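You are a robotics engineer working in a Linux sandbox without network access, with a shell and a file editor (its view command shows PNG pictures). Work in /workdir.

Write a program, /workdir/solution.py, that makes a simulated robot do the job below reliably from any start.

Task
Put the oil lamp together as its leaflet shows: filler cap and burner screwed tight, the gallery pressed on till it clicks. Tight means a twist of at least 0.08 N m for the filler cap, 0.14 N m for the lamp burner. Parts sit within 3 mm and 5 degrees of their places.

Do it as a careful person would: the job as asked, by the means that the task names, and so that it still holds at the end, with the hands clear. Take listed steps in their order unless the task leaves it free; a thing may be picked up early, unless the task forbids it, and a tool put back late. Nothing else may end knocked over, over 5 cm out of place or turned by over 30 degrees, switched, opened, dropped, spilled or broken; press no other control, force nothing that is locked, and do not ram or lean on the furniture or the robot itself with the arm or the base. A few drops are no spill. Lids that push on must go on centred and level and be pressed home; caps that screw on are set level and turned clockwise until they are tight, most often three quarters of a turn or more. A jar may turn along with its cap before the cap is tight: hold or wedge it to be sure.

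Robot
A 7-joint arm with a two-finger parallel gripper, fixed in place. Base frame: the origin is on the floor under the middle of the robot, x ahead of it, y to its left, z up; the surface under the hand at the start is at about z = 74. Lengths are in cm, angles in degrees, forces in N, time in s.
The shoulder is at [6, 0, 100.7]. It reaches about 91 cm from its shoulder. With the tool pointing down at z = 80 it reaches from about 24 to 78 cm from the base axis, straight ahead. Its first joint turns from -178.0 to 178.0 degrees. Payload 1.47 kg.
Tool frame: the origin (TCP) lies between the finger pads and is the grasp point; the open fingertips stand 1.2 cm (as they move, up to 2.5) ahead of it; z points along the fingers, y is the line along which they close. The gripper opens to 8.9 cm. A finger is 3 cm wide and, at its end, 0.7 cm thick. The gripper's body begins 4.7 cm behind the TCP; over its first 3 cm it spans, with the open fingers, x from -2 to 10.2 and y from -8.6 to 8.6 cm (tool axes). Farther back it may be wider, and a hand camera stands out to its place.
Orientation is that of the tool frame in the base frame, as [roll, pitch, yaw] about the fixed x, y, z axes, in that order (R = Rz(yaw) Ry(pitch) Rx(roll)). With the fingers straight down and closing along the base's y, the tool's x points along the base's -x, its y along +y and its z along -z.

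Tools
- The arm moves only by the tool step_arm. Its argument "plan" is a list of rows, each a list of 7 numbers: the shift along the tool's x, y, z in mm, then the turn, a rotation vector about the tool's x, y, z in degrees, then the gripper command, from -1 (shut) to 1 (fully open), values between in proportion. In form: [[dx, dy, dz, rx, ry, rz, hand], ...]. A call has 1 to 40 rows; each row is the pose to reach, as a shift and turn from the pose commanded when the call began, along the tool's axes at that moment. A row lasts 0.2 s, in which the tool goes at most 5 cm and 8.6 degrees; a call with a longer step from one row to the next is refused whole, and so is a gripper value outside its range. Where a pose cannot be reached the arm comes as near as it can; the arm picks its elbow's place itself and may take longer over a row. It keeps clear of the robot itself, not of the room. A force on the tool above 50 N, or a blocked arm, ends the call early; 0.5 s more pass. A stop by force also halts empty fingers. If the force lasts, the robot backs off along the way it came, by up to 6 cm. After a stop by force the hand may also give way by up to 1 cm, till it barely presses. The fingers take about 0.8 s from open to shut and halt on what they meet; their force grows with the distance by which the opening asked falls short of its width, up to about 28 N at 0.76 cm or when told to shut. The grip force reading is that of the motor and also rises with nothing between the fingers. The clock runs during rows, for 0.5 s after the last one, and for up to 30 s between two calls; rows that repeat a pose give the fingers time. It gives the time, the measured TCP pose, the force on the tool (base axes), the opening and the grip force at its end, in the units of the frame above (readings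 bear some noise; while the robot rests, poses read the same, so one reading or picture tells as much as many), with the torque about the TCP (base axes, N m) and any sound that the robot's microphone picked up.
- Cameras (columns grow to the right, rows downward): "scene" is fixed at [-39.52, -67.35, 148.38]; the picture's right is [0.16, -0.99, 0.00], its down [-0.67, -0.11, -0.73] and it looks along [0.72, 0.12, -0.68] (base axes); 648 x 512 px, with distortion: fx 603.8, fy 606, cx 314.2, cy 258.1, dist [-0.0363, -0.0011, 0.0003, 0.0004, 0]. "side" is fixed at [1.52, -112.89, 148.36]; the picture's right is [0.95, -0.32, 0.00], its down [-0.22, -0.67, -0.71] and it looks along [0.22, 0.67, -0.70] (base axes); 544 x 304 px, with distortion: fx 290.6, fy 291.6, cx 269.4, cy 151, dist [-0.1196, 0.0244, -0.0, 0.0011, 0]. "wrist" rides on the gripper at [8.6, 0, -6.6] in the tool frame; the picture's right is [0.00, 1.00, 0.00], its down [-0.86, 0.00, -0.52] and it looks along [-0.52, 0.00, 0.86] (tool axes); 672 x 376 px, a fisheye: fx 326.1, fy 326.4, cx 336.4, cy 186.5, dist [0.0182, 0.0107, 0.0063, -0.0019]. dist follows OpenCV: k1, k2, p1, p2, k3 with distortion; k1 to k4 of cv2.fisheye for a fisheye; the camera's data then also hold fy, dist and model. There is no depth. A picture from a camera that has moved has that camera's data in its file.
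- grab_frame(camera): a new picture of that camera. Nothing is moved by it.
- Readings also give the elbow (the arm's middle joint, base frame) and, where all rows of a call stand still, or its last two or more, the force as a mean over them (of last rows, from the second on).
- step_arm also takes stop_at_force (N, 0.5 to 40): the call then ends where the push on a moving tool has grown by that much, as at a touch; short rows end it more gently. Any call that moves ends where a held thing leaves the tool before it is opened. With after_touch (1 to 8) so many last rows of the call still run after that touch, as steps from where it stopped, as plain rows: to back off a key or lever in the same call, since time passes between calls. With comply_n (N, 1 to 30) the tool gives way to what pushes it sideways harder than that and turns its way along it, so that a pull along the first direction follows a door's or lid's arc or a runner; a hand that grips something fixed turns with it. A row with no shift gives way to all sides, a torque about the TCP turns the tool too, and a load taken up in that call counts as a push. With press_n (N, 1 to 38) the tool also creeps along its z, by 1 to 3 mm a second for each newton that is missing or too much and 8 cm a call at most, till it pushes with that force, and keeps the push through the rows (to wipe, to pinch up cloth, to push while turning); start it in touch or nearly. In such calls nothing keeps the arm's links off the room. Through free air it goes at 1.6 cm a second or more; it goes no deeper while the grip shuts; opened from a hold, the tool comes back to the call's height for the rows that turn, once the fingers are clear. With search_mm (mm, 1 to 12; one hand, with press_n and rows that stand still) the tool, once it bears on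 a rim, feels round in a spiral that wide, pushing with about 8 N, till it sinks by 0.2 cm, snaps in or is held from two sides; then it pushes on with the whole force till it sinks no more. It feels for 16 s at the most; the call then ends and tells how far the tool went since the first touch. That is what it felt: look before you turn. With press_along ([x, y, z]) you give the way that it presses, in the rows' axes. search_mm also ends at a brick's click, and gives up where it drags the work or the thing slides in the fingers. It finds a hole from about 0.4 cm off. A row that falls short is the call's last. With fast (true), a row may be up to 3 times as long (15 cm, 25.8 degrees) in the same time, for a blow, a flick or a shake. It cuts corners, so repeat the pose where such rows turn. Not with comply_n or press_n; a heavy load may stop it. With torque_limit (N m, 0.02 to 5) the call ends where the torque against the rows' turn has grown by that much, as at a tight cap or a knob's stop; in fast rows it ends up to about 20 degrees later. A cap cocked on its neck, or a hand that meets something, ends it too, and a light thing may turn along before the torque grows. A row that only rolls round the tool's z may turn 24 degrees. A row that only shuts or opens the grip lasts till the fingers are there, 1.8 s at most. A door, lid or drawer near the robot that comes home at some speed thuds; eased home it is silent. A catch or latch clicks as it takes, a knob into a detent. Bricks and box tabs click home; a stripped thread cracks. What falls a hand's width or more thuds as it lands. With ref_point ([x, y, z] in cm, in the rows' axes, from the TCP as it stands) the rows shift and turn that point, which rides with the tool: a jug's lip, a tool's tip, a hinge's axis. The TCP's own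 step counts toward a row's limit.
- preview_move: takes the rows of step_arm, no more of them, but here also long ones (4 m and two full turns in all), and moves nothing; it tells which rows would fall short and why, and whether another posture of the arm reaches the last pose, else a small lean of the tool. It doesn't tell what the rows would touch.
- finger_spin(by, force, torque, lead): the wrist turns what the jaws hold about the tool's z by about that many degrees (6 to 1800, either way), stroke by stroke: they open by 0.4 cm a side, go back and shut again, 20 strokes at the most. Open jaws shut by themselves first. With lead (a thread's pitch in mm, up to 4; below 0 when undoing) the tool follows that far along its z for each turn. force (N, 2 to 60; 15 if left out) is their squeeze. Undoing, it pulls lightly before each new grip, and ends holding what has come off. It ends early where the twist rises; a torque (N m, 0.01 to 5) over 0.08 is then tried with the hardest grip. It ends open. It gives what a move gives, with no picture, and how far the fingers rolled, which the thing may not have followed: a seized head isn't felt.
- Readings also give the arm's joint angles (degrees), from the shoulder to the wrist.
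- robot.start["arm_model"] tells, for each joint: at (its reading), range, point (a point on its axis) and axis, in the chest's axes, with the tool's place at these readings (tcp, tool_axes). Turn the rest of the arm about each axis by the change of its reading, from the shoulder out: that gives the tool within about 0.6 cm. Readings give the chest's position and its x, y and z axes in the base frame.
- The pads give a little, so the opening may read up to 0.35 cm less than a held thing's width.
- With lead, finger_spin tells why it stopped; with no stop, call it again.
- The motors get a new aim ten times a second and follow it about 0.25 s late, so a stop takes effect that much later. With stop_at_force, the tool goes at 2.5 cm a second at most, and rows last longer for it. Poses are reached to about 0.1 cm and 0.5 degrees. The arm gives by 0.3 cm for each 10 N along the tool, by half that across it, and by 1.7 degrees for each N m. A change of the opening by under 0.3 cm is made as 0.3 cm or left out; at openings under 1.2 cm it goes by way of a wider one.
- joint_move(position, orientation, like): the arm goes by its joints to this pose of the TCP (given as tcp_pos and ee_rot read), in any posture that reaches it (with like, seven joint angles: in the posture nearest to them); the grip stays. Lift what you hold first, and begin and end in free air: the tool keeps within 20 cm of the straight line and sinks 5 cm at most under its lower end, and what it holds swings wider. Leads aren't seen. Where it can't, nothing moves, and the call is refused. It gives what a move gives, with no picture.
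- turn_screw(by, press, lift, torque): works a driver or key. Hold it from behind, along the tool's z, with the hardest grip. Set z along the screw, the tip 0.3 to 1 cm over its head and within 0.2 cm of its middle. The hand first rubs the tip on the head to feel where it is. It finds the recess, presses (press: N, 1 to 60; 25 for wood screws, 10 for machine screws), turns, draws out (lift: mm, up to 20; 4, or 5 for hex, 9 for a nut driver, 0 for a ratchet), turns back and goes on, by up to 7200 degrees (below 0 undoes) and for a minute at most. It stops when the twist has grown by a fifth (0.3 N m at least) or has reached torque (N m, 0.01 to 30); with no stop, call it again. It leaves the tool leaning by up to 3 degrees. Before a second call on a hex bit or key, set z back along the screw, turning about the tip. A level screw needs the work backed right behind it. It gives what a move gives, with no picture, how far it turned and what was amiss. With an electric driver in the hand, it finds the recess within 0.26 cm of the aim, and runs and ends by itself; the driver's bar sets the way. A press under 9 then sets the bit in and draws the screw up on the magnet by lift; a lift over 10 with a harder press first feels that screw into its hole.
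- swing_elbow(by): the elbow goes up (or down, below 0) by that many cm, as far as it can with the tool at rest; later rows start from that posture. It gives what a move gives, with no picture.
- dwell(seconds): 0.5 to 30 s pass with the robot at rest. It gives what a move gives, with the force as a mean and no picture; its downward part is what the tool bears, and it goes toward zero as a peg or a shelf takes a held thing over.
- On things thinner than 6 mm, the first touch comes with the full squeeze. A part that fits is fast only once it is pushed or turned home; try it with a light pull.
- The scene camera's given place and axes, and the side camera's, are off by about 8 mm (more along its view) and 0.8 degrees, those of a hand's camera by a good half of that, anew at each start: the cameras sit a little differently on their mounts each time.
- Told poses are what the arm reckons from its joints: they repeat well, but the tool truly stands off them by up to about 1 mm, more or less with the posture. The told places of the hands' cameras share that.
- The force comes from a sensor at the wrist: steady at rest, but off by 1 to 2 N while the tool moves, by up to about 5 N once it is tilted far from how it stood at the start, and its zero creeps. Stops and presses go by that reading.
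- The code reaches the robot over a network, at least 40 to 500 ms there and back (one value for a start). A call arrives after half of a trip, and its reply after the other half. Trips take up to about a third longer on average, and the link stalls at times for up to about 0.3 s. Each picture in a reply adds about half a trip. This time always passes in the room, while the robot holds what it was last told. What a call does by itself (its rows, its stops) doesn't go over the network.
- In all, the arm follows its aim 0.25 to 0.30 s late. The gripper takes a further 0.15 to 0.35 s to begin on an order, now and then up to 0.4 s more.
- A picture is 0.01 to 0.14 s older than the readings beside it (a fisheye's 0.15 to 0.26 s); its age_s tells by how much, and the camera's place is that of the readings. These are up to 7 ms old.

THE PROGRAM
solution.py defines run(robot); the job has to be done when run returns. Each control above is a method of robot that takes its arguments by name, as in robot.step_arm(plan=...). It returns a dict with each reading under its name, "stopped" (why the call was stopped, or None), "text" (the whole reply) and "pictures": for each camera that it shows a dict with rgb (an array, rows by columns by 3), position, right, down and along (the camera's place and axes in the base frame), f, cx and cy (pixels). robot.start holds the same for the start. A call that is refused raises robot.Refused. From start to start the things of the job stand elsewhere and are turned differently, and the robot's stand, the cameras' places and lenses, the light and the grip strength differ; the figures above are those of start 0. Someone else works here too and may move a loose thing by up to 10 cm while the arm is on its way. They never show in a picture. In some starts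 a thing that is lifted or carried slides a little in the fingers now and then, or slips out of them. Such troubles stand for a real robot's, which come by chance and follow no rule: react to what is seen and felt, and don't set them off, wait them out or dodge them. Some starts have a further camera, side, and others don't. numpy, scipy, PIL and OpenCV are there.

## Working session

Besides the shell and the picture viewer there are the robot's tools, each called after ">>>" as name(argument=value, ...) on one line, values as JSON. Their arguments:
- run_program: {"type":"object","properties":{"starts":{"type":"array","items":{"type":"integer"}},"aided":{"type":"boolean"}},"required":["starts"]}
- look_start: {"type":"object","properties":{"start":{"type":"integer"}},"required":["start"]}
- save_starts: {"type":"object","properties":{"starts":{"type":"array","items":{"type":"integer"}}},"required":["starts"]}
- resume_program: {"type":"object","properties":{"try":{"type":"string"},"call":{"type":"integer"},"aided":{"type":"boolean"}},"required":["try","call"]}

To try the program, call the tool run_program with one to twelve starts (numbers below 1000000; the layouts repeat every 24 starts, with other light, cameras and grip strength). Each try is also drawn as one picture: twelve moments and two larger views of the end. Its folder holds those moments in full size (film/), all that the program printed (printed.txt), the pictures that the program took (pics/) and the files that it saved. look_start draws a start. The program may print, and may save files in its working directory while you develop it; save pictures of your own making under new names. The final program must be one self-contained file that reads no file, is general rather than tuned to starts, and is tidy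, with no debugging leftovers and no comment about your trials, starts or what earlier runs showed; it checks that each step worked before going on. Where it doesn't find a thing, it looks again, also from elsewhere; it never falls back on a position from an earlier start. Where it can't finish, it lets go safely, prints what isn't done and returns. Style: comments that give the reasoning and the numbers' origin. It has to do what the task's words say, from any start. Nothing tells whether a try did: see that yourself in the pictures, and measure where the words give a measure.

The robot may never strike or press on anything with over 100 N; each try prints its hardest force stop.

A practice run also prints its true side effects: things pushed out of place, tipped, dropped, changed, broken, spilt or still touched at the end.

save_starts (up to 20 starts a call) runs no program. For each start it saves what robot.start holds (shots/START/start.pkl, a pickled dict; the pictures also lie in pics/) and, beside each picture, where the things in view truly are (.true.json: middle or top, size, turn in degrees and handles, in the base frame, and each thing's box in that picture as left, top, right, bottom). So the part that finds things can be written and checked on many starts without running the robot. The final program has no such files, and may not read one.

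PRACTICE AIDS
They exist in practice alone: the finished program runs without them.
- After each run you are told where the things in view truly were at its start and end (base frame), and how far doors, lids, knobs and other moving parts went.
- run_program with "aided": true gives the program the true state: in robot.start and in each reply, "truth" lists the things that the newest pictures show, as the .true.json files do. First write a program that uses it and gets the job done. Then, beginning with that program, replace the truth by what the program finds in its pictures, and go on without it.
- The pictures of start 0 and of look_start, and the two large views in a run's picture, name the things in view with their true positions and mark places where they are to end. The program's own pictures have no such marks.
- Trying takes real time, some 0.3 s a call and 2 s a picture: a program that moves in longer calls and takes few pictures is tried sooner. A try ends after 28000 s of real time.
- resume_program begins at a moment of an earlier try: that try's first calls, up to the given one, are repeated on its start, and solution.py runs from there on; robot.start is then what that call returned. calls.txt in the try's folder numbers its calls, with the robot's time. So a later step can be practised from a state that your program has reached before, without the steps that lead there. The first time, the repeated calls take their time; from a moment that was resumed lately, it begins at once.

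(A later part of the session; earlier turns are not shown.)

```bash
cd /workdir; cat src/a_head.py src/b_shape.py src/c_vision.py
```

```text
"""Put an oil lamp together in the order of its leaflet."""
from collections import Counter
from dataclasses import dataclass
from functools import cached_property, lru_cache
from itertools import product

import cv2
import numpy as np
from scipy.ndimage import median_filter, minimum_filter
from scipy.spatial.transform import Rotation
from scipy.stats import siegelslopes

UP = np.array([0.0, 0.0, 1.0])
TABLE = 74.0


class Trouble(Exception):
    """A step went wrong in a way that a fresh look and another attempt may put right."""


def first(entry):
    return entry[0]


def unit(v):
    v = np.asarray(v, float)
    return v / (np.linalg.norm(v, axis=-1, keepdims=True) + 1e-12)


def turn(axis, degrees):
    return Rotation.from_rotvec(unit(axis) * np.radians(degrees)).as_matrix()


def heading(degrees):
    radians = np.radians(degrees)
    return np.stack([np.cos(radians), np.sin(radians), 0 * radians], -1)


def azimuth(v):
    return float(np.degrees(np.arctan2(v[1], v[0])))


def angle(a, b):
    return float(np.degrees(np.arccos(np.clip(unit(a) @ unit(b), -1, 1))))


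def swing(a, b):
    """The shortest rotation that takes direction a to direction b."""
    axis = np.cross(a, b)
    if np.linalg.norm(axis) < 1e-9:
        axis = np.cross(a, [0.6, 0.8, 0.0] if abs(a[2]) > 0.5 else UP)
    return turn(axis, angle(a, b))


def spread(counts):
    """For items with these counts: each item's index that often, and even shares between 0 and 1."""
    counts = counts.astype(int)
    index = np.repeat(np.arange(len(counts)), counts)
    return index, (np.arange(len(index)) - (np.cumsum(counts) - counts)[index] + 0.5) / counts[index]


def spun(rz, phi):
    return np.stack([rz[:, 0] * np.cos(phi), rz[:, 0] * np.sin(phi), rz[:, 1]], 1)


class Shape:
    """A turned part: closed outlines of (radius, height), counterclockwise."""

    CELL, HALO = 0.04, 4.0

    def __init__(self, *loops, clear=False):
        loops = [np.array(loop, float) for loop in loops]
        self.outline, self.clear = np.concatenate(loops), clear
        self.radius, self.height = self.outline.max(0)
        self.bound = np.hypot(self.radius, self.height / 2)
        sides = [np.roll(loop, -1, 0) - loop for loop in loops]
        self.sides = np.concatenate(sides)
        self.normals = unit(self.sides[:, ::-1] * [1, -1])
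        self.before = unit(np.concatenate([np.roll(s, 1, 0) for s in sides])[:, ::-1] * [1, -1])
        self.sharp = (self.normals * self.before).sum(1) < np.cos(np.radians(50))
        # The tilts at which it can rest on level ground: on a wide side of its hull.
        hull = cv2.convexHull(np.r_[self.outline, self.outline * [-1, 1]].astype(np.float32))[:, 0]
        faces = np.roll(hull, -1, 0) - hull
        wide = faces[(faces[:, 1] >= 0) & (np.linalg.norm(faces, axis=1) > 0.22 * self.height)]
        self.rests = {round(tilt) for tilt in np.degrees(np.arctan2(wide[:, 1], wide[:, 0]))}
        # A table of the signed distance to the part, over radius and height.
        solid = np.zeros([int(size / self.CELL) for size in (self.height + 2 * self.HALO, self.radius + self.HALO)], np.uint8)
        for loop in loops:
            cv2.fillPoly(solid, [np.round((loop + [0, self.HALO]) / self.CELL).astype(np.int32)], 1)
        outside, inside = (cv2.distanceTransform(m, cv2.DIST_L2, cv2.DIST_MASK_PRECISE) for m in (1 - solid, solid))
        self.gaps = (outside - inside + solid) * self.CELL

    def distance(self, points):
        """Signed distance from points in the part's own frame, up to HALO."""
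        rows, columns = self.gaps.shape
        row = np.clip((points[..., 2] + self.HALO) / self.CELL + 0.5, 0, rows - 1).astype(int)
        column = np.minimum(np.hypot(points[..., 0], points[..., 1]) / self.CELL + 0.5, columns - 1).astype(int)
        return self.gaps[row, column]

    def covers(self, radii):
        """Whether the standing part, seen from above, covers these radii."""
        return np.interp(radii, np.arange(self.gaps.shape[1]) * self.CELL, self.gaps.min(0)) < 0.2

    def skin(self, gap):
        """Points about `gap` apart on the part's surface."""
        k, share = spread(np.ceil(np.linalg.norm(self.sides, axis=1) / gap))
        rz = np.r_[self.outline, self.outline[k] + self.sides[k] * share[:, None]]
        k, share = spread(np.ceil(2 * np.pi * rz[:, 0] / gap))
        return spun(rz[k], 2 * np.pi * share)

    def hides(self, points, eye):
        """Which points the part hides from the eye, all in the part's own frame."""
        rays = unit(eye - points)
        middle = np.array([0, 0, self.height / 2]) - points
        miss = (middle ** 2).sum(1) - np.maximum((middle * rays).sum(1), 0) ** 2
        near = np.flatnonzero(miss < self.bound ** 2)
        (x, y, z), (dx, dy, dz) = points[near].T[..., None], rays[near].T[..., None]
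        # Each side of the outline sweeps a cone, which a ray meets at the roots of a quadratic.
        (nr, nz), (r0, z0) = self.normals.T, self.outline.T
        level, climb = nr * r0 + nz * (z0 - z), -nz * dz
        a = nr ** 2 * (dx * dx + dy * dy) - climb ** 2
        b = nr ** 2 * (x * dx + y * dy) - level * climb
        square = b * b - a * (nr ** 2 * (x * x + y * y) - level ** 2)
        hidden = np.zeros(len(points), bool)
        for sign in (1, -1):
            t = (sign * np.sqrt(np.maximum(square, 0)) - b) / (a + 1e-12)
            dr, dh = np.hypot(x + t * dx, y + t * dy) - r0, z + t * dz - z0
            share = (dr * self.sides[:, 0] + dh * self.sides[:, 1]) / (self.sides ** 2).sum(1)
            on_side = (np.abs(dr * nr + dh * nz) < 1e-3) & (share >= 0) & (share <= 1)
            hidden[near] |= (on_side & (t > 0.25)).any(1)
        return hidden

    def edges(self, eye, gap):
        """Points on the rims and contours that the eye sees, and their tangents."""
        far, bearing = np.hypot(eye[0], eye[1]) + 1e-6, np.arctan2(eye[1], eye[0])
        # A rim shows where one of its two faces turns away, or where it is a sharp crease.
        k, share = spread(np.ceil(2 * np.pi * self.outline[:, 0] / gap))
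        phi, rz = share * 2 * np.pi, self.outline[k]
        sight = np.stack([far * np.cos(phi) - rz[:, 0], eye[2] - rz[:, 1]], 1)
        a, b = (self.normals[k] * sight).sum(1), (self.before[k] * sight).sum(1)
        keep = (a * b < 0) | (self.sharp[k] & ((a > 0) | self.clear))
        phi = phi[keep] + bearing
        points, tangents = [spun(rz[keep], phi)], [np.c_[-np.sin(phi), np.cos(phi), 0 * phi]]
        # A wall's contour lies where the line of sight grazes it.
        k, share = spread(np.round(np.linalg.norm(self.sides, axis=1) / gap))
        rz, n = self.outline[k] + self.sides[k] * share[:, None], self.normals[k]
        cosine = (n[:, 0] * rz[:, 0] - n[:, 1] * (eye[2] - rz[:, 1])) / (n[:, 0] * far + 1e-9)
        keep = (np.abs(cosine) < 1) & (n[:, 0] > 0.05)
        for sign in (1, -1):
            phi = bearing + sign * np.arccos(cosine[keep])
            points.append(spun(rz[keep], phi))
            tangents.append(spun(unit(self.sides[k[keep]]), phi))
        points, tangents = np.concatenate(points), np.concatenate(tangents)
        seen = np.ones(len(points), bool) if self.clear else ~self.hides(points, eye)
        return points[seen], tangents[seen]


class Body:
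    """A shape at a place: the middle of its underside, and the direction of its axis."""

    def __init__(self, shape, base, axis=UP):
        self.shape, self.base, self.axis = shape, np.array(base, float), unit(axis)
        self.frame = swing(UP, self.axis)

    def at(self, height):
        return self.base + self.axis * height

    @property
    def middle(self):
        return self.at(self.shape.height / 2)

    @property
    def tilt(self):
        return angle(self.axis, UP)

    def moved(self, rotation, shift):
        return Body(self.shape, rotation @ self.base + shift, rotation @ self.axis)

    def flipped(self):
        return Body(self.shape, self.at(self.shape.height), -self.axis)

    def skin(self, gap):
        return self.shape.skin(gap) @ self.frame.T + self.base

    def local(self, points):
        return (points - self.base) @ self.frame

    def distance(self, points):
        return self.shape.distance(self.local(points))

    def hides(self, points, eye):
        return self.shape.hides(self.local(points), self.local(eye))

    def edges(self, eye, gap):
        points, tangents = self.shape.edges(self.local(eye), gap)
        return points @ self.frame.T + self.base, tangents @ self.frame.T


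# Shadows and highlights change the brightness alone, so a change of hue counts more.
HUE_WEIGHT = 2.45
# A change from one pixel to the next, as a share of the light there, that wood grain doesn't reach.
FAINT_EDGE = 0.1


class View:
    """A picture with its camera; `mount` corrects the told place and axes of the camera."""

    def __init__(self, picture, mount=np.zeros(6)):
        self.lens = {k: picture.get(k) for k in ("f", "fy", "cx", "cy", "dist", "model")}
        self.told = np.array(picture["position"], float), np.array([picture[k] for k in ("right", "down", "along")])
        self.image = blur(picture["rgb"].astype(np.float32), 0.6)
        self.light = blur(self.image.mean(2), 4) + 25
        self.blocked = np.zeros(self.light.shape, np.uint8)
        self.correct(mount)

    def add_fingers(self, p, R, opening):
        """Note where the hand's own fingers are in a picture of its camera."""
        for box in finger_boxes(opening):
            self.block(placed(box_points(box + [-0.12, 0.12], 9), p, R))
        points, tangents = pad_edges(opening)
        self.pads = placed(points, p, R), tangents @ R.T

    def correct(self, mount):
        position, axes = self.told
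        self.eye = position + mount[:3] @ axes
        self.axes = Rotation.from_rotvec(mount[3:]).as_matrix().T @ axes

    def project(self, points):
        x, y, z = np.moveaxis((points - self.eye) @ self.axes.T, -1, 0)
        k = self.lens["dist"]
        if self.lens["model"] == "fisheye":
            r = np.sqrt(x * x + y * y) + 1e-9
            theta = np.minimum(np.arctan2(r, z), 1.5)
            t = theta * theta
            scale = theta * (1 + t * (k[0] + t * (k[1] + t * (k[2] + t * k[3])))) / r
        else:
            z = np.maximum(z, 1e-3)
            t = np.minimum((x * x + y * y) / (z * z), 2.0)
            scale = (1 + t * (k[0] + t * k[1])) / z
        return np.stack([self.lens["f"] * x * scale + self.lens["cx"], self.lens["fy"] * y * scale + self.lens["cy"]], -1)

    def block(self, points):
        """Ignore the pixels that a convex thing with these points covers."""
        cv2.fillConvexPoly(self.blocked, cv2.convexHull(np.round(self.project(points)).astype(np.int32)), 1)

    def shows(self, pixels, border=4):
        rows, columns = self.blocked.shape
        u, v = pixels[..., 0], pixels[..., 1]
        inside = (u > border) & (u < columns - border) & (v > border) & (v < rows - border)
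        return inside & (self.blocked[np.clip(v, 0, rows - 1).astype(int), np.clip(u, 0, columns - 1).astype(int)] == 0)

    def pixel_size(self, point):
        return np.linalg.norm(point - self.eye) / self.lens["f"]

    @cached_property
    def materials(self):
        """For each material, how much each pixel looks like it (0 to 1).

        Colour ratios don't change with the exposure; the table's wood serves as the colour chart.
        """
        logs = np.log(self.image + 12)
        red, blue, level = logs[..., 0] - logs[..., 1], logs[..., 2] - logs[..., 1], logs[..., 1].copy()
        wooden = (np.abs(red - 0.3) < 0.12) & (np.abs(blue + 0.55) < 0.27) & (level > 3.8)
        if wooden.mean() > 0.05:
            red -= np.median(red[wooden]) - 0.3
        level -= np.median(level[wooden] if wooden.mean() > 0.05 else level)

        def above(x, limit, width):
            return np.clip((x - limit) / width + 0.5, 0, 1)

        lit, brass = above(level, -1.05, 0.3), above(-blue, 0.92, 0.2) * above(red, 0.0, 0.1)
        return {"brass": brass, "dark": 1 - lit, "green": above(-red, 0.03, 0.06) * lit * above(blue, -0.6, 0.2),
                "wood": above(red, 0.21, 0.05) * (1 - brass) * lit,
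                "pale": above(red, -0.06, 0.06) * above(-red, -0.22, 0.04) * above(blue, -0.42, 0.1) * lit}

    @cached_property
    def lines(self):
        """Cosine and sine of twice the direction of edges, scaled by how far they stand out from texture."""
        tint = unit(self.image + 10).astype(np.float32)
        changes = []
        for order in ((1, 0), (0, 1)):
            change = cv2.Sobel(self.image, cv2.CV_32F, *order, scale=1 / 8) / self.light[..., None]
            brighter = (change * tint).sum(2, keepdims=True) * tint
            changes.append(brighter + HUE_WEIGHT * (change - brighter))
        x, y = changes
        xx, yy, xy = (x * x).sum(2), (y * y).sum(2), (x * y).sum(2)
        field = np.dstack([xx - yy, 2 * xy]) / (xx + yy + FAINT_EDGE ** 2)[..., None]
        return blur(field, 0.8) - 0.7 * blur(field, 4)

    def outline(self, body, others=(), gap=3.0):
        """Visible edge points of a body: in space, in the picture, and their normals there."""
        points, tangents = body.edges(self.eye, gap * self.pixel_size(body.middle))
        keep = self.shows(self.project(points))
        keep[keep] = ~self.hidden(points[keep], others)
        return self.trace(points[keep], tangents[keep])

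    def trace(self, points, tangents):
        pixels = self.project(points)
        return points, pixels, unit(self.project(points + 0.01 * tangents) - pixels)[:, ::-1] * [1, -1]

    def hidden(self, points, bodies):
        hidden = np.zeros(len(points), bool)
        for body in bodies:
            if not body.shape.clear:
                hidden |= body.hides(points, self.eye)
        return hidden

    def agreement(self, pixels, normals):
        """For each point: about 0.5 where an edge runs across its normal, 0 on plain or cluttered ground."""
        x, y = normals.T
        found = sample(self.lines, pixels)
        return found[..., 0] * (x * x - y * y) + found[..., 1] * 2 * x * y

    def find_edges(self, pixels, normals, reach):
        """Along each normal, the offset in pixels of the likeliest edge, and how far to trust it."""
        steps = np.arange(-2 * np.ceil(reach) - 4, 2 * np.ceil(reach) + 5) / 2
        lines = pixels[:, None] + normals[:, None] * steps[:, None]
        beside = normals[:, None, ::-1] * [1.2, -1.2]
        colours = sum(sample(self.image, lines + k * beside) for k in (-1, 0, 1)) / 3
        change = colours[:, 2:] - colours[:, :-2]
        brighter = (change * unit(colours[:, 1:-1] + 10)).sum(2)
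        strength = np.sqrt(brighter ** 2 + HUE_WEIGHT ** 2 * np.maximum((change ** 2).sum(2) - brighter ** 2, 0))
        strength /= sample(self.light, pixels[:, None])
        a, b, c = strength[:, :-2], strength[:, 1:-1], strength[:, 2:]
        offsets = steps[2:-2] + 0.25 * (a - c) / np.minimum(a - 2 * b + c, -1e-9)
        trust = b * b / (b * b + FAINT_EDGE ** 2)
        merit = np.where((b >= a) & (b > c), trust * b ** 0.3 * np.exp(-(steps[2:-2] / reach) ** 2), 0)
        best = np.arange(len(pixels)), merit.argmax(1)
        found = merit[best] > 0
        return np.where(found, offsets[best], 0), trust[best] * found

    def equations(self, points, pixels, normals, reach):
        """For edge points: their pixels of offset for each cm along x, y and z, the offsets found, and weights."""
        if len(points) == 0:
            return np.zeros((0, 3)), np.zeros(0), np.zeros(0)
        offsets, trust = self.find_edges(pixels, normals, reach)
        moved = self.project(points[:, None] + 0.01 * np.eye(3))
        lever = ((moved - pixels[:, None]) * normals[:, None]).sum(2) / 0.01
        # Neighbouring edge points err alike, so all together count as no more than 40 that are good to a pixel.
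        return lever, offsets, trust / (1 + (offsets / (0.45 * reach)) ** 2) * min(1, 40 / len(points))


def blur(image, sigma):
    return cv2.GaussianBlur(image, (0, 0), sigma)


def sample(image, pixels):
    """The image at an array of pixel places."""
    grid = np.asarray(pixels, np.float32).reshape(-1, max(pixels.shape[-2], 1), 2)
    if not grid.size:
        return np.zeros(pixels.shape[:-1] + image.shape[2:])
    values = cv2.remap(image, grid, None, cv2.INTER_LINEAR, borderMode=cv2.BORDER_REPLICATE)
    return values.reshape(pixels.shape[:-1] + image.shape[2:])


def without(bodies, *left_out):
    return [body for body in bodies if all(body is not other for other in left_out)]


def fit(bodies, views, others=(), slack=(1, 1, 1, 20, 20), axes=np.eye(3), reaches=(5, 3, 2, 2)):
    """Move bodies as one till their edges meet those in the views.

    `slack` is how far they may be off: cm along the columns of `axes`, then degrees about the first two.
    """
    prior = np.diag(1 / np.r_[slack[:3], np.radians(slack[3:])] ** 2)
    total = np.zeros(5)
    for reach in reaches:
        normal, right, middle = prior.copy(), -prior @ total, bodies[0].middle
        for view, body in product(views, bodies):
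            points, pixels, normals = view.outline(body, [*others, *without(bodies, body)])
            lever, offsets, weights = view.equations(points, pixels, normals, reach)
            rows = np.c_[lever @ axes, np.cross(points - middle, lever) @ axes[:, :2]]
            normal += rows.T @ (rows * weights[:, None])
            right += rows.T @ (offsets * weights)
        step = np.linalg.solve(normal, right)
        total += step
        rotation = Rotation.from_rotvec(axes[:, :2] @ step[3:]).as_matrix()
        bodies = [body.moved(rotation, middle - rotation @ middle + axes @ step[:3]) for body in bodies]
    return bodies


def scan(bodies, shifts, views, others=()):
    """How well the views' edges bear out the bodies, for each of these shifts of them."""
    total, count = np.zeros(len(shifts)), 20
    for view, body in product(views, bodies):
        gap = 3.0 if len(shifts) == 1 else 2.5 + body.shape.bound
        points, _, normals = view.outline(body, [*others, *without(bodies, body)], gap)
        total += view.agreement(view.project(points + shifts[:, None]), normals).sum(1)
        count += len(points)
    return total / count


def support(bodies, views, others=()):
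    return scan(bodies, np.zeros((1, 3)), views, others)[0]


def calibrate(mount, bodies, views, reaches, with_pads):
    """Fit the hand camera's mount together with the places of upright bodies, the first of them on the table.

    The mount's error turns with the hand and the bodies don't, which tells the two apart.
    The finger pads, close to the lens, then tell a shift of the camera from a turn.
    """
    prior = np.diag(1 / np.r_[0.35, 0.35, 0.6, np.radians([0.4] * 3), 5, 5, 0.3, [5] * (3 * len(bodies) - 3)] ** 2)
    for reach in reaches:
        normal, right = prior.copy(), -prior[:, :9] @ np.r_[mount, 0, 0, bodies[0].base[2] - TABLE]
        for view, k in product(views, range(-with_pads, len(bodies))):
            traced = view.outline(bodies[k], without(bodies, bodies[k])) if k >= 0 else view.trace(*view.pads)
            lever, offsets, weights = view.equations(*traced, reach if k >= 0 else 1.5 * reach)
            rows = np.zeros((len(lever), len(prior)))
            rows[:, :6] = -np.c_[lever @ view.axes.T, np.cross(traced[0] - view.eye, lever) @ view.axes.T]
            if k >= 0:
                rows[:, 6 + 3 * k:9 + 3 * k] = lever
            else:
                # The pads show the same in every view, so they mustn't count anew each time.
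                weights = weights / 5
            normal += rows.T @ (rows * weights[:, None])
            right += rows.T @ (offsets * weights)
        step = np.linalg.solve(normal, right)
        mount = mount + step[:6]
        bodies = [body.moved(np.eye(3), shift) for body, shift in zip(bodies, step[6:].reshape(-1, 3))]
        for view in views:
            view.correct(mount)
    return mount, bodies
```

```bash
cd /workdir; cat src/d_hand.py src/e_arm.py src/f_parts.py src/g_table.py
```

```text
FULL_OPENING = 8.88
CAMERA = np.array([8.65, 0.0, -6.65])
CAMERA_AXIS = np.array([-0.517, 0.0, 0.856])


def fingertip(opening):
    """How far the fingertips stand ahead of the TCP: they ride on parallel links 5.5 cm long."""
    return np.sqrt(5.5 ** 2 - (opening / 2 - 0.9) ** 2) - 3.0


def finger_boxes(opening):
    """Pads, their backs, the knuckles and the outer links, as ranges of x, y and z in the tool frame."""
    y, z = opening / 2, fingertip(opening)
    one = [((-1.5, 1.5), (y, y + 0.7), (z - 4.2, z)),
           ((-0.9, 0.9), (y + 0.7, y + 1.35), (z - 4.2, z - 0.9)),
           ((-1.5, 1.5), (y - 0.1, y + 2.1), (z - 7.0, z - 3.9)),
           ((-1.0, 1.0), (y + 2.1, y + 5.7 - 0.14 * opening), (-11.0, min(z - 5.2, -4.2)))]
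    return np.array(one + [(xs, (-ys[1], -ys[0]), zs) for xs, ys, zs in one])


def finger_corners(opening):
    return np.array(list(product((-1.5, 0, 1.5), (-opening / 2, opening / 2), [fingertip(opening)])))


def pad_edges(opening):
    """Points and tangents on the straight edges of the open fingertips that the hand's camera sees against the room."""
    ends = np.array([[(-1.1, 0.12, 0), (1.0, 0.12, 0)], [(-1.43, 0, -2.4), (-1.43, 0, -0.5)],
                     [(1.3, 0.35, 0), (1.3, 0.6, 0)], [(1.4, 0.83, -0.8), (1.4, 0.83, -0.2)]])
    ends = ends + [0, opening / 2, fingertip(opening) + 0.08]
    starts, stops = np.r_[ends, ends * [1, -1, 1]].transpose(1, 0, 2)
    return np.linspace(starts, stops, 6).reshape(-1, 3), np.tile(unit(stops - starts), (6, 1))


def box_points(box, gap):
    """Points at most `gap` apart on the faces of a box."""
    ticks = [np.linspace(low, high, int(np.ceil((high - low) / gap)) + 1) for low, high in box]
    points = np.stack(np.meshgrid(*ticks), -1).reshape(-1, 3)
    return points[(points[:, :, None] == np.asarray(box)).any((1, 2))]


def hand_boxes(opening):
    """The fingers, then the body, the wrist, the camera, its bracket and the box across from it, grown by 3 mm."""
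    return np.r_[finger_boxes(opening), [
        ((-2.8, 2.8), (-5.5, 5.5), (-7.5, -4.4)),
        ((-4.0, 4.0), (-5.5, 5.5), (-16.0, -7.5)), ((-4.3, 4.3), (-4.3, 4.3), (-30.0, -16.0)),
        ((7.0, 10.8), (-1.8, 1.8), (-10.5, -6.5)), ((3.7, 8.3), (-1.2, 1.2), (-13.0, -9.0)),
        ((-6.5, -3.7), (-2.5, 2.5), (-12.5, -8.2))]]


@lru_cache
def hand_points(opening):
    """Points on the hand in the tool frame, densest on the pads."""
    gaps = [0.6, 1.0, 1.5, 2.0] * 2 + [1.7, 2.2, 3.0, 1.5, 2.0, 2.0]
    return np.concatenate([box_points(box, gap) for box, gap in zip(hand_boxes(opening), gaps)])


def placed(points, p, R):
    """Points of the tool frame in the base frame, for rows of tool poses."""
    return points @ np.swapaxes(R, -1, -2) + p[..., None, :]


def aim(yaw, tilt):
    """The tool leaning from straight down by `tilt` toward the heading `yaw`, where its camera then is."""
    return turn(UP, yaw) @ turn([0, 1, 0], -tilt) @ np.diag([1.0, -1.0, -1.0])


class Arm:
    """The robot's calls, in base-frame poses, and its kinematics."""

    def __init__(self, robot):
        self.robot = robot
        self.opening, self.heard = FULL_OPENING, ""
        self.read(robot.start)
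        model = robot.start["arm_model"]
        chest, chest_axes = np.array(robot.start["chest position"]), np.array(robot.start["chest axes"])
        self.limits = np.array(model["range"]).T
        tool_axes = Rotation.from_matrix((np.array(model["tool_axes"]) @ chest_axes).T).as_matrix()
        self.zero = np.array(model["at"]), np.array(model["tcp"]) @ chest_axes + chest, tool_axes
        self.pivots = np.array(model["point"]) @ chest_axes + chest
        self.hinges = unit(np.array(model["axis"]) @ chest_axes)
        self.shoulder = self.pivots[0]

    def read(self, reply):
        self.p = np.array(reply["tcp_pos"], float)
        self.R = Rotation.from_euler("xyz", reply["ee_rot"], degrees=True).as_matrix()
        self.q = np.array(reply["joint angles"], float)
        self.width = reply["gripper_width"]
        self.force = np.array(reply["force"], float)
        self.twist = reply["moment"][2]
        self.stopped = reply["stopped"] or ""
        self.heard += str(reply.get("heard") or "")

    @property
    def clicked(self):
        return "snap" in self.heard or "click" in self.heard

    def forward(self, q):
        """Tool poses, joint places and joint axes for rows of joint angles."""
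        q0, p0, R0 = self.zero
        change = np.radians(np.atleast_2d(q) - q0)[..., None, None]
        R, t = np.tile(np.eye(3), (len(change), 1, 1)), np.zeros(3)
        pivots, hinges = [], []
        for j, (pivot, hinge) in enumerate(zip(self.pivots, self.hinges)):
            pivots.append(R @ pivot + t)
            hinges.append(R @ hinge)
            K = np.cross(np.eye(3), hinge)
            R = R @ (np.eye(3) + np.sin(change[:, j]) * K + (1 - np.cos(change[:, j])) * K @ K)
            t = pivots[-1] - R @ pivot
        return R @ p0 + t, R @ R0, np.stack(pivots, 1), np.stack(hinges, 1)

    def inverse(self, p, R, q, rounds=40):
        """Joint angles near rows q that give poses (p, R) with the elbow up, and which of them do."""
        q = np.array(np.atleast_2d(q), float)
        for left in range(rounds, 0, -1):
            at, axes, pivots, hinges = self.forward(q)
            error = np.c_[(p - at) / 30, Rotation.from_matrix(R @ axes.transpose(0, 2, 1)).as_rotvec()]
            Jt = np.concatenate([np.cross(hinges, at[:, None] - pivots) / 30, hinges], 2)
            J = Jt.transpose(0, 2, 1)
            wish = -np.radians(q) * [0, 0, 0.5, 0, 0.03, 0, 0] * (left > 6)
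            rest = error[..., None] - J @ wish[..., None]
            step = wish + (Jt @ np.linalg.solve(J @ Jt + 1e-3 * np.eye(6), rest))[..., 0]
            step *= np.minimum(1, 0.5 / (np.abs(step).max(1, keepdims=True) + 1e-9))
            q = np.clip(q + np.degrees(step), self.limits[0] + 8, self.limits[1] - 8)
        return q, np.linalg.norm(error, axis=1) < 0.003

    def postures(self, p, R):
        """A posture for each of the poses (p, R), and a cost that is infinite where there is none."""
        p, R = np.reshape(p, (-1, 3)), np.reshape(R, (-1, 3, 3))
        bearing = np.arctan2(p[:, 1] - self.shoulder[1], p[:, 0] - self.shoulder[0])
        seed = np.tile([0.0, 20, 0, 100, 0, 60, 0], (len(p), 1))
        seed[:, 0] = np.degrees(bearing)
        # Start the last joint at the roll that the pose asks for.
        axes = self.forward(seed)[1]
        rest = Rotation.from_matrix(axes.transpose(0, 2, 1) @ R).as_quat()
        seed[:, 6] = (np.degrees(2 * np.arctan2(rest[:, 2], rest[:, 3])) + 180) % 360 - 180
        q, good = self.inverse(p, R, seed)
        # The arm is straight with its elbow joint at 23 degrees and folded at 160; near both it moves badly.
        cramp = np.maximum(55 - q[:, 3], 0) + np.maximum(q[:, 3] - 135, 0)
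        cost = np.abs(q[:, 2]) / 60 + (q[:, 4] / 100) ** 2 + (q[:, 6] / 130) ** 4 + (cramp / 16) ** 2
        return q, np.where(good & (q[:, 3] > 33) & (q[:, 3] < 155) & (np.abs(q[:, 2]) < 45), cost, np.inf)

    def bearing(self, p):
        return azimuth(p - self.shoulder)

    def run(self, poses, **options):
        """Send rows that lead through the poses, given in the base frame."""
        hand = float(np.clip(2 * self.opening / FULL_OPENING - 1, -1, 1))
        plan = [[*map(float, self.R.T @ (p - self.p) * 10),
                 *map(float, Rotation.from_matrix(self.R.T @ R).as_rotvec(degrees=True)), hand] for p, R in poses]
        self.read(self.robot.step_arm(plan=plan, **options))

    def move(self, p, R=None, stride=3.0, **options):
        """Go along a straight line in rows of at most `stride` cm."""
        swivel = Rotation.from_matrix(self.R.T @ (self.R if R is None else R)).as_rotvec()
        rows = int(np.clip(np.ceil(max(np.linalg.norm(p - self.p) / stride, np.linalg.norm(swivel) / 0.12)), 1, 39))
        shares = np.r_[1:rows + 1, rows] / rows
        self.run([(self.p + (p - self.p) * s, self.R @ Rotation.from_rotvec(swivel * s).as_matrix())
                  for s in shares], **options)

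    def shift(self, by, **options):
        self.move(self.p + by, **options)

    def roll(self, degrees, **options):
        """Turn about the fingers, clockwise as the hand sees it, by under half a turn."""
        rows = int(np.ceil(abs(degrees) / 15))
        self.run([(self.p, self.R @ turn(UP, degrees * row / rows)) for row in [*range(1, rows + 1), rows]], **options)

    def grip(self, opening):
        self.opening = min(opening, FULL_OPENING)
        self.run([(self.p, self.R)])

    def swing_through(self, stops):
        """Go by the joints through poses and their postures, in legs so short that the robot takes them as planned."""
        for p, R, posture in stops:
            postures = np.linspace(self.q, posture, int(np.abs(posture - self.q).max() / 100) + 2)[1:]
            places, axes = self.forward(postures[:-1])[:2]
            for like, at, turned in zip(postures, [*places, p], [*axes, R]):
                euler = Rotation.from_matrix(turned).as_euler("xyz", degrees=True)
                try:
                    self.read(self.robot.joint_move(position=at.tolist(), orientation=euler.tolist(), like=like.tolist()))
                except self.robot.Refused:
                    # The same way, in short straight pieces.
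                    for piece in [*zip(*self.forward(np.linspace(self.q, like, 7)[1:-1])[:2]), (at, turned)]:
                        self.move(*piece)
                if np.linalg.norm(at - self.p) > 1:
                    raise Trouble("the arm stopped on its way")
        # The arm is still settling when the call returns, and a picture is a quarter of a second old.
        self.read(self.robot.dwell(seconds=0.5))


@dataclass(eq=False)
class Part:
    """A part of the lamp. Its heights count from its underside, `meets` and `seat` from the font's."""

    name: str
    material: str
    shape: Shape
    grip: tuple = None  # width, lowest and highest point of the wall that the fingers take
    meets: float = 0.0  # where its underside first comes to a tight passage
    seat: float = 0.0  # where its underside ends
    travel: float = 0.0  # the last of its way, which takes screwing or pressing
    twist: float = 0.0  # N m that count as tight, if it screws on
    host: "Part" = None  # what it goes on or into
    reversible: bool = False  # whether its two ends are alike

    @property
    def faint(self):
        """The least likeness that counts as this part: half of what a plain view of it gives."""
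        return 0.08 if self.shape.clear else 0.18

    @property
    def tilts(self):
        """The tilts to look for: those at which it rests, and two for leaning on something."""
        return {14, 28, *(tilt for tilt in self.shape.rests if tilt <= 90 or not self.reversible)}


# The outlines are measured in close pictures of the hand's camera; they are good to about 0.2 mm.
FONT = Part("font", "brass", Shape([
    (0, 0), (5.97, 0), (5.97, 0.5), (5.0, 1.0), (3.4, 1.72), (1.78, 2.2), (1.78, 2.8), (3.8, 3.66), (6.17, 5.26),
    (6.17, 7.4), (4.73, 8.0), (1.87, 8.47), (1.87, 9.8), (0.79, 9.8), (0.79, 13.55), (0.57, 13.55), (0.57, 10), (0, 10)]),
    (3.74, 8.5, 9.8))
NECK = Part("filler neck", "brass", Shape([(0, 0), (0.7, 0), (0.7, 1.2), (0, 1.2)]), seat=7.95)
NECK_OFFSET = 4.73
CAP = Part("filler cap", "brass", Shape([
    (0, 1.4), (0.8, 1.4), (0.8, 0), (1.06, 0), (1.06, 1.58), (0.91, 1.8), (0, 1.8)]),
    (2.17, 0.0, 1.6), 9.15, 8.2, travel=0.35, twist=0.08, host=NECK)
WICK = Part("wick", "pale", Shape([(0.87, 0), (1.16, 0), (1.16, 3.97), (0.87, 3.97)]),
            (2.31, 0.0, 3.97), 13.55, 9.8, host=FONT, reversible=True)
BURNER = Part("burner", "brass", Shape([
    (1.95, 0), (2.38, 0), (2.38, 1.33), (2.59, 1.33), (2.59, 1.46), (1.47, 1.46), (1.47, 4.66), (1.23, 4.66),
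    (1.23, 1.25), (1.95, 1.25)]), (2.93, 1.45, 4.66), 12.55, 8.67, travel=0.62, twist=0.14, host=FONT)
RING = Part("shade ring", "dark", Shape(
    [(5.98, 0.67), (6.86, 0.67), (6.86, 1.98), (6.66, 1.98), (6.66, 0.87), (5.98, 0.87)],
    [(1.54, 0), (2.39, 0), (2.39, 0.33), (1.54, 0.33)]), (0.3, 0.9, 1.98), 13.33, 10.12, host=BURNER)
GALLERY = Part("gallery", "brass", Shape([
    (1.53, 0), (1.85, 0), (1.85, 1.2), (2.55, 1.2), (2.55, 2.95), (2.28, 2.95), (2.28, 1.47), (1.53, 1.47)]),
    (5.09, 1.2, 2.95), 13.33, 10.62, travel=0.1, host=BURNER)
SPREADER = Part("flame spreader", "pale", Shape([
    (0, 0), (0.49, 0), (0.49, 1.6), (0.78, 1.6), (0.78, 2.0), (0.94, 2.12), (0.94, 3.15), (0.75, 3.4), (0, 3.4)]),
    (1.87, 2.12, 3.15), 13.55, 12.0, host=FONT)
CHIMNEY = Part("chimney", "pale", Shape([
    (0, 0), (2.18, 0), (2.18, 2.6), (2.47, 4.06), (2.62, 5.5), (2.46, 7.24), (1.93, 10.34), (1.82, 14.5), (0, 14.5)],
    clear=True), (3.78, 10.5, 14.5), 13.57, 12.07, host=GALLERY)
SHADE = Part("shade", "pale", Shape([
    (6.16, 0), (6.49, 0), (6.47, 1.62), (5.98, 3.86), (4.81, 6.0), (3.25, 7.3), (3.25, 9.0), (2.89, 9.0),
    (2.89, 7.3), (5.6, 4.1)]), (6.5, 7.3, 9.0), 12.1, 11.07, host=RING)
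COVER = Part("dust cover", "brass", Shape([
    (0, 0), (1.5, 0), (1.5, 0.7), (2.22, 0.7), (2.22, 0.92), (0.7, 1.2), (0.7, 2.6), (0, 2.8)]),
    (1.39, 1.2, 2.6), 26.57, 25.85, host=CHIMNEY)
LEAFLET_ORDER = CAP, WICK, BURNER, RING, GALLERY, SPREADER, CHIMNEY, SHADE, COVER
LARGEST_FIRST = SHADE, RING, BURNER, GALLERY, COVER, WICK, SPREADER, CAP, CHIMNEY


class Table:
    """What is known of the table: the ground's heights on a raster, and where the parts are.

    The raster's columns run along the table's front edge, its rows away from the robot.
    """

    CELL = 0.4

    def __init__(self, origin, bearing):
        self.axes = np.array([heading(bearing + 90), heading(bearing)])
        self.corner = origin * [1, 1, 0] + np.array([-75.0, 15.0]) @ self.axes
        steps = np.stack(np.meshgrid(np.arange(0, 150, self.CELL), np.arange(0, 100, self.CELL)), -1)
        self.points = self.corner + steps @ self.axes
        self.heights = np.full(steps.shape[:2], TABLE)
        self.sides = np.full(steps.shape[:2], np.inf)  # how far it is to the table's nearer end
        self.bare = self.top = np.zeros(steps.shape[:2], bool)
        self.bodies = {}
        self.balks = []  # tool poses at which the present step has gone wrong

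    def others(self, *parts):
        return [body for part, body in self.bodies.items() if part not in parts]

    def read(self, raster, points):
        cells = ((points - self.corner) @ self.axes.T / self.CELL + 0.5).astype(int)
        return raster[np.clip(cells[..., 1], 0, len(raster) - 1), np.clip(cells[..., 0], 0, raster.shape[1] - 1)]

    def cells(self, corners):
        """The cells inside a convex outline."""
        return cv2.fillConvexPoly(np.zeros(self.heights.shape, np.uint8), np.round(corners).astype(np.int32), 1) > 0

    def headroom(self, points):
        """For rows of points: how near they come to the ground or to a wall."""
        return np.minimum(points[..., 2] - self.read(self.heights, points), self.read(self.sides, points)).min(-1)

    def clearance(self, points, *left_out):
        """For rows of points: how near they come to the ground or to a part."""
        return np.minimum(self.headroom(points), nearest(points, self.others(*left_out)))

    def open_ground(self, margin, *left_out):
        """Cells of the table and its boards that lie outside the parts by this margin."""
        ground = self.top & (self.heights < TABLE + 3)
        for body in self.others(*left_out):
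            ground &= np.linalg.norm((self.points - body.middle)[..., :2], axis=2) > body.shape.radius + margin
        return ground

    def looks(self, views, height, *materials):
        """For each view: how much the cells, raised to this height, look like the materials, and how well it sees them."""
        points = self.points + UP * height
        for view in views:
            pixels = view.project(points)
            looks = sample(sum(view.materials[name] for name in materials), pixels)
            yield looks, view.shows(pixels) * unit(view.eye - points)[..., 2] ** 3

    def votes(self, views, height, *materials):
        """The share of the views that see the materials at this height; steep views count most."""
        looks, weights = map(np.array, zip(*self.looks(views, height, *materials)))
        return (looks * weights).sum(0) / (weights.sum(0) + 0.05)

    def peaks(self, raster, pattern, radius):
        """Places where the raster best matches a round pattern, a function of the radius, the best first."""
        reach = int(radius / self.CELL)
        radii = np.hypot(*np.mgrid[-reach:reach + 1, -reach:reach + 1]) * self.CELL
        inner, whole = pattern(radii), radii <= radius
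        match = blur(cv2.filter2D(raster, -1, inner / inner.sum() - whole / whole.sum()), 1)
        tops = (match == cv2.dilate(match, np.ones((7, 7)))) & (match > 0.03) & (self.heights < TABLE + 3)
        return self.points[tops][np.argsort(-match[tops])]

    def boards(self, views):
        """Corner cells of the two broadest green patches, each squared off over what stands on it."""
        green = cv2.morphologyEx(np.uint8(self.votes(views, TABLE + 1, "green") > 0.45), cv2.MORPH_CLOSE, np.ones((9, 9)))
        boxes = sorted(map(cv2.minAreaRect, patches(green)), key=lambda box: min(box[1]))
        return [cv2.boxPoints(box) for box in boxes[-2:]]

    def map_ground(self, views):
        """Find the height of all that isn't a part: the boards, the block on one of them, the leaflets and the wall."""
        heights = np.full(self.heights.shape, TABLE)
        raised_wood = self.votes(views, TABLE + 2.6, "wood")
        for corners in self.boards(views):
            board = self.cells(corners)
            heights[board] = TABLE + 1
            # The block is 2.8 cm square and stands square to its board; 4 mm are added all round.
            match = blur(cv2.blur(raised_wood * minimum_filter(board, 9), (7, 7)), 1)
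            _, best, _, middle = cv2.minMaxLoc(match)
            if best > 0.2:
                heights[self.cells(middle + unit(corners - corners.mean(0)) * 2.5 / self.CELL)] = TABLE + 2.7
        # Going outward, the table is free up to where no view sees wood any more. The leaflets stand in a line there.
        wood = np.max([blur(looks * (seen > 0), 2) for looks, seen in self.looks(views, TABLE, "wood", "green")], 0)
        self.bare = (wood > 0.6) | (heights > TABLE)
        self.top = self.cells(cv2.convexHull(max(patches(self.bare), key=cv2.contourArea)))
        start = int(20 / self.CELL)
        ends = start + np.cumsum(np.where(self.bare, 1, -3)[start:], 0).argmax(0)
        behind_boards = np.flatnonzero(heights.max(0) > TABLE)
        slope, offset = siegelslopes(ends[behind_boards], behind_boards)
        # The leaflets lean back by 27 degrees; 23 and a cm of margin are assumed.
        beyond = (np.arange(len(heights))[:, None] - offset - slope * np.arange(len(ends))) * self.CELL + 1
        self.heights = np.maximum(heights, TABLE + 2.35 * beyond)
        # Past the table's ends there may be a wall. The ends are taken as straight, and 1.5 cm nearer than they are seen.
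        rows = np.arange(start, int(np.nonzero(heights > TABLE)[0].mean()))
        wood, columns = (self.bare & self.top)[rows], np.arange(len(ends))
        right, left = (np.polyval(siegelslopes(column, rows), np.arange(len(heights)))[:, None]
                       for column in (wood.argmax(1), columns[-1] - wood[:, ::-1].argmax(1)))
        self.sides = np.minimum(columns - right, left - columns) * self.CELL - 1.5
        self.top &= self.sides > 0

    def free_spot(self, part, shoulder):
        """A place on level ground with room for the part and the hand, about 55 cm out and far from the walls."""
        ground = self.open_ground(1, part) & self.bare & (minimum_filter(self.heights, 3) == -minimum_filter(-self.heights, 3))
        room, headway = (cv2.distanceTransform(cells.astype(np.uint8), cv2.DIST_L2, 5) * self.CELL
                         for cells in (ground, self.heights < TABLE + 10))
        aside, out = np.moveaxis((self.points - shoulder) @ self.axes.T, -1, 0)
        # A leaning hand takes up 25 cm.
        merit = np.minimum(room, part.shape.bound + 8) + 0.3 * np.minimum(np.minimum(headway, self.sides), 25)
        merit -= (np.hypot(aside, out) - 55) ** 2 / 50 + aside ** 2 / 500
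        best = np.unravel_index(merit.argmax(), merit.shape)
        return self.points[best] + UP * self.heights[best]

    def level_under(self, body):
        """The height of the ground if that bears the body evenly, or None where it may lean on a board's edge."""
        middle, footprint = (np.minimum(self.read(self.heights, points), TABLE + 1)
                             for points in (body.middle + 0.8 * heading(np.arange(0, 360, 45)), body.skin(1.0)))
        on_ground = body.skin(1.0)[:, 2].min() < middle.min() + 0.7
        return middle.min() if on_ground and footprint.max() <= middle.min() else None


def patches(raster):
    """The outlines of the raster's patches."""
    return cv2.findContours(raster.astype(np.uint8), cv2.RETR_EXTERNAL, cv2.CHAIN_APPROX_NONE)[0]


def nearest(points, bodies):
    """For rows of points: how near they come to any of the bodies, up to the reach of their tables."""
    gaps = np.full(points.shape[:-1], Shape.HALO)
    for body in bodies:
        near = np.abs(points - body.middle).max(-1) < body.shape.bound + Shape.HALO
        gaps[near] = np.minimum(gaps[near], body.distance(points[near]))
    return gaps.min(-1)
```

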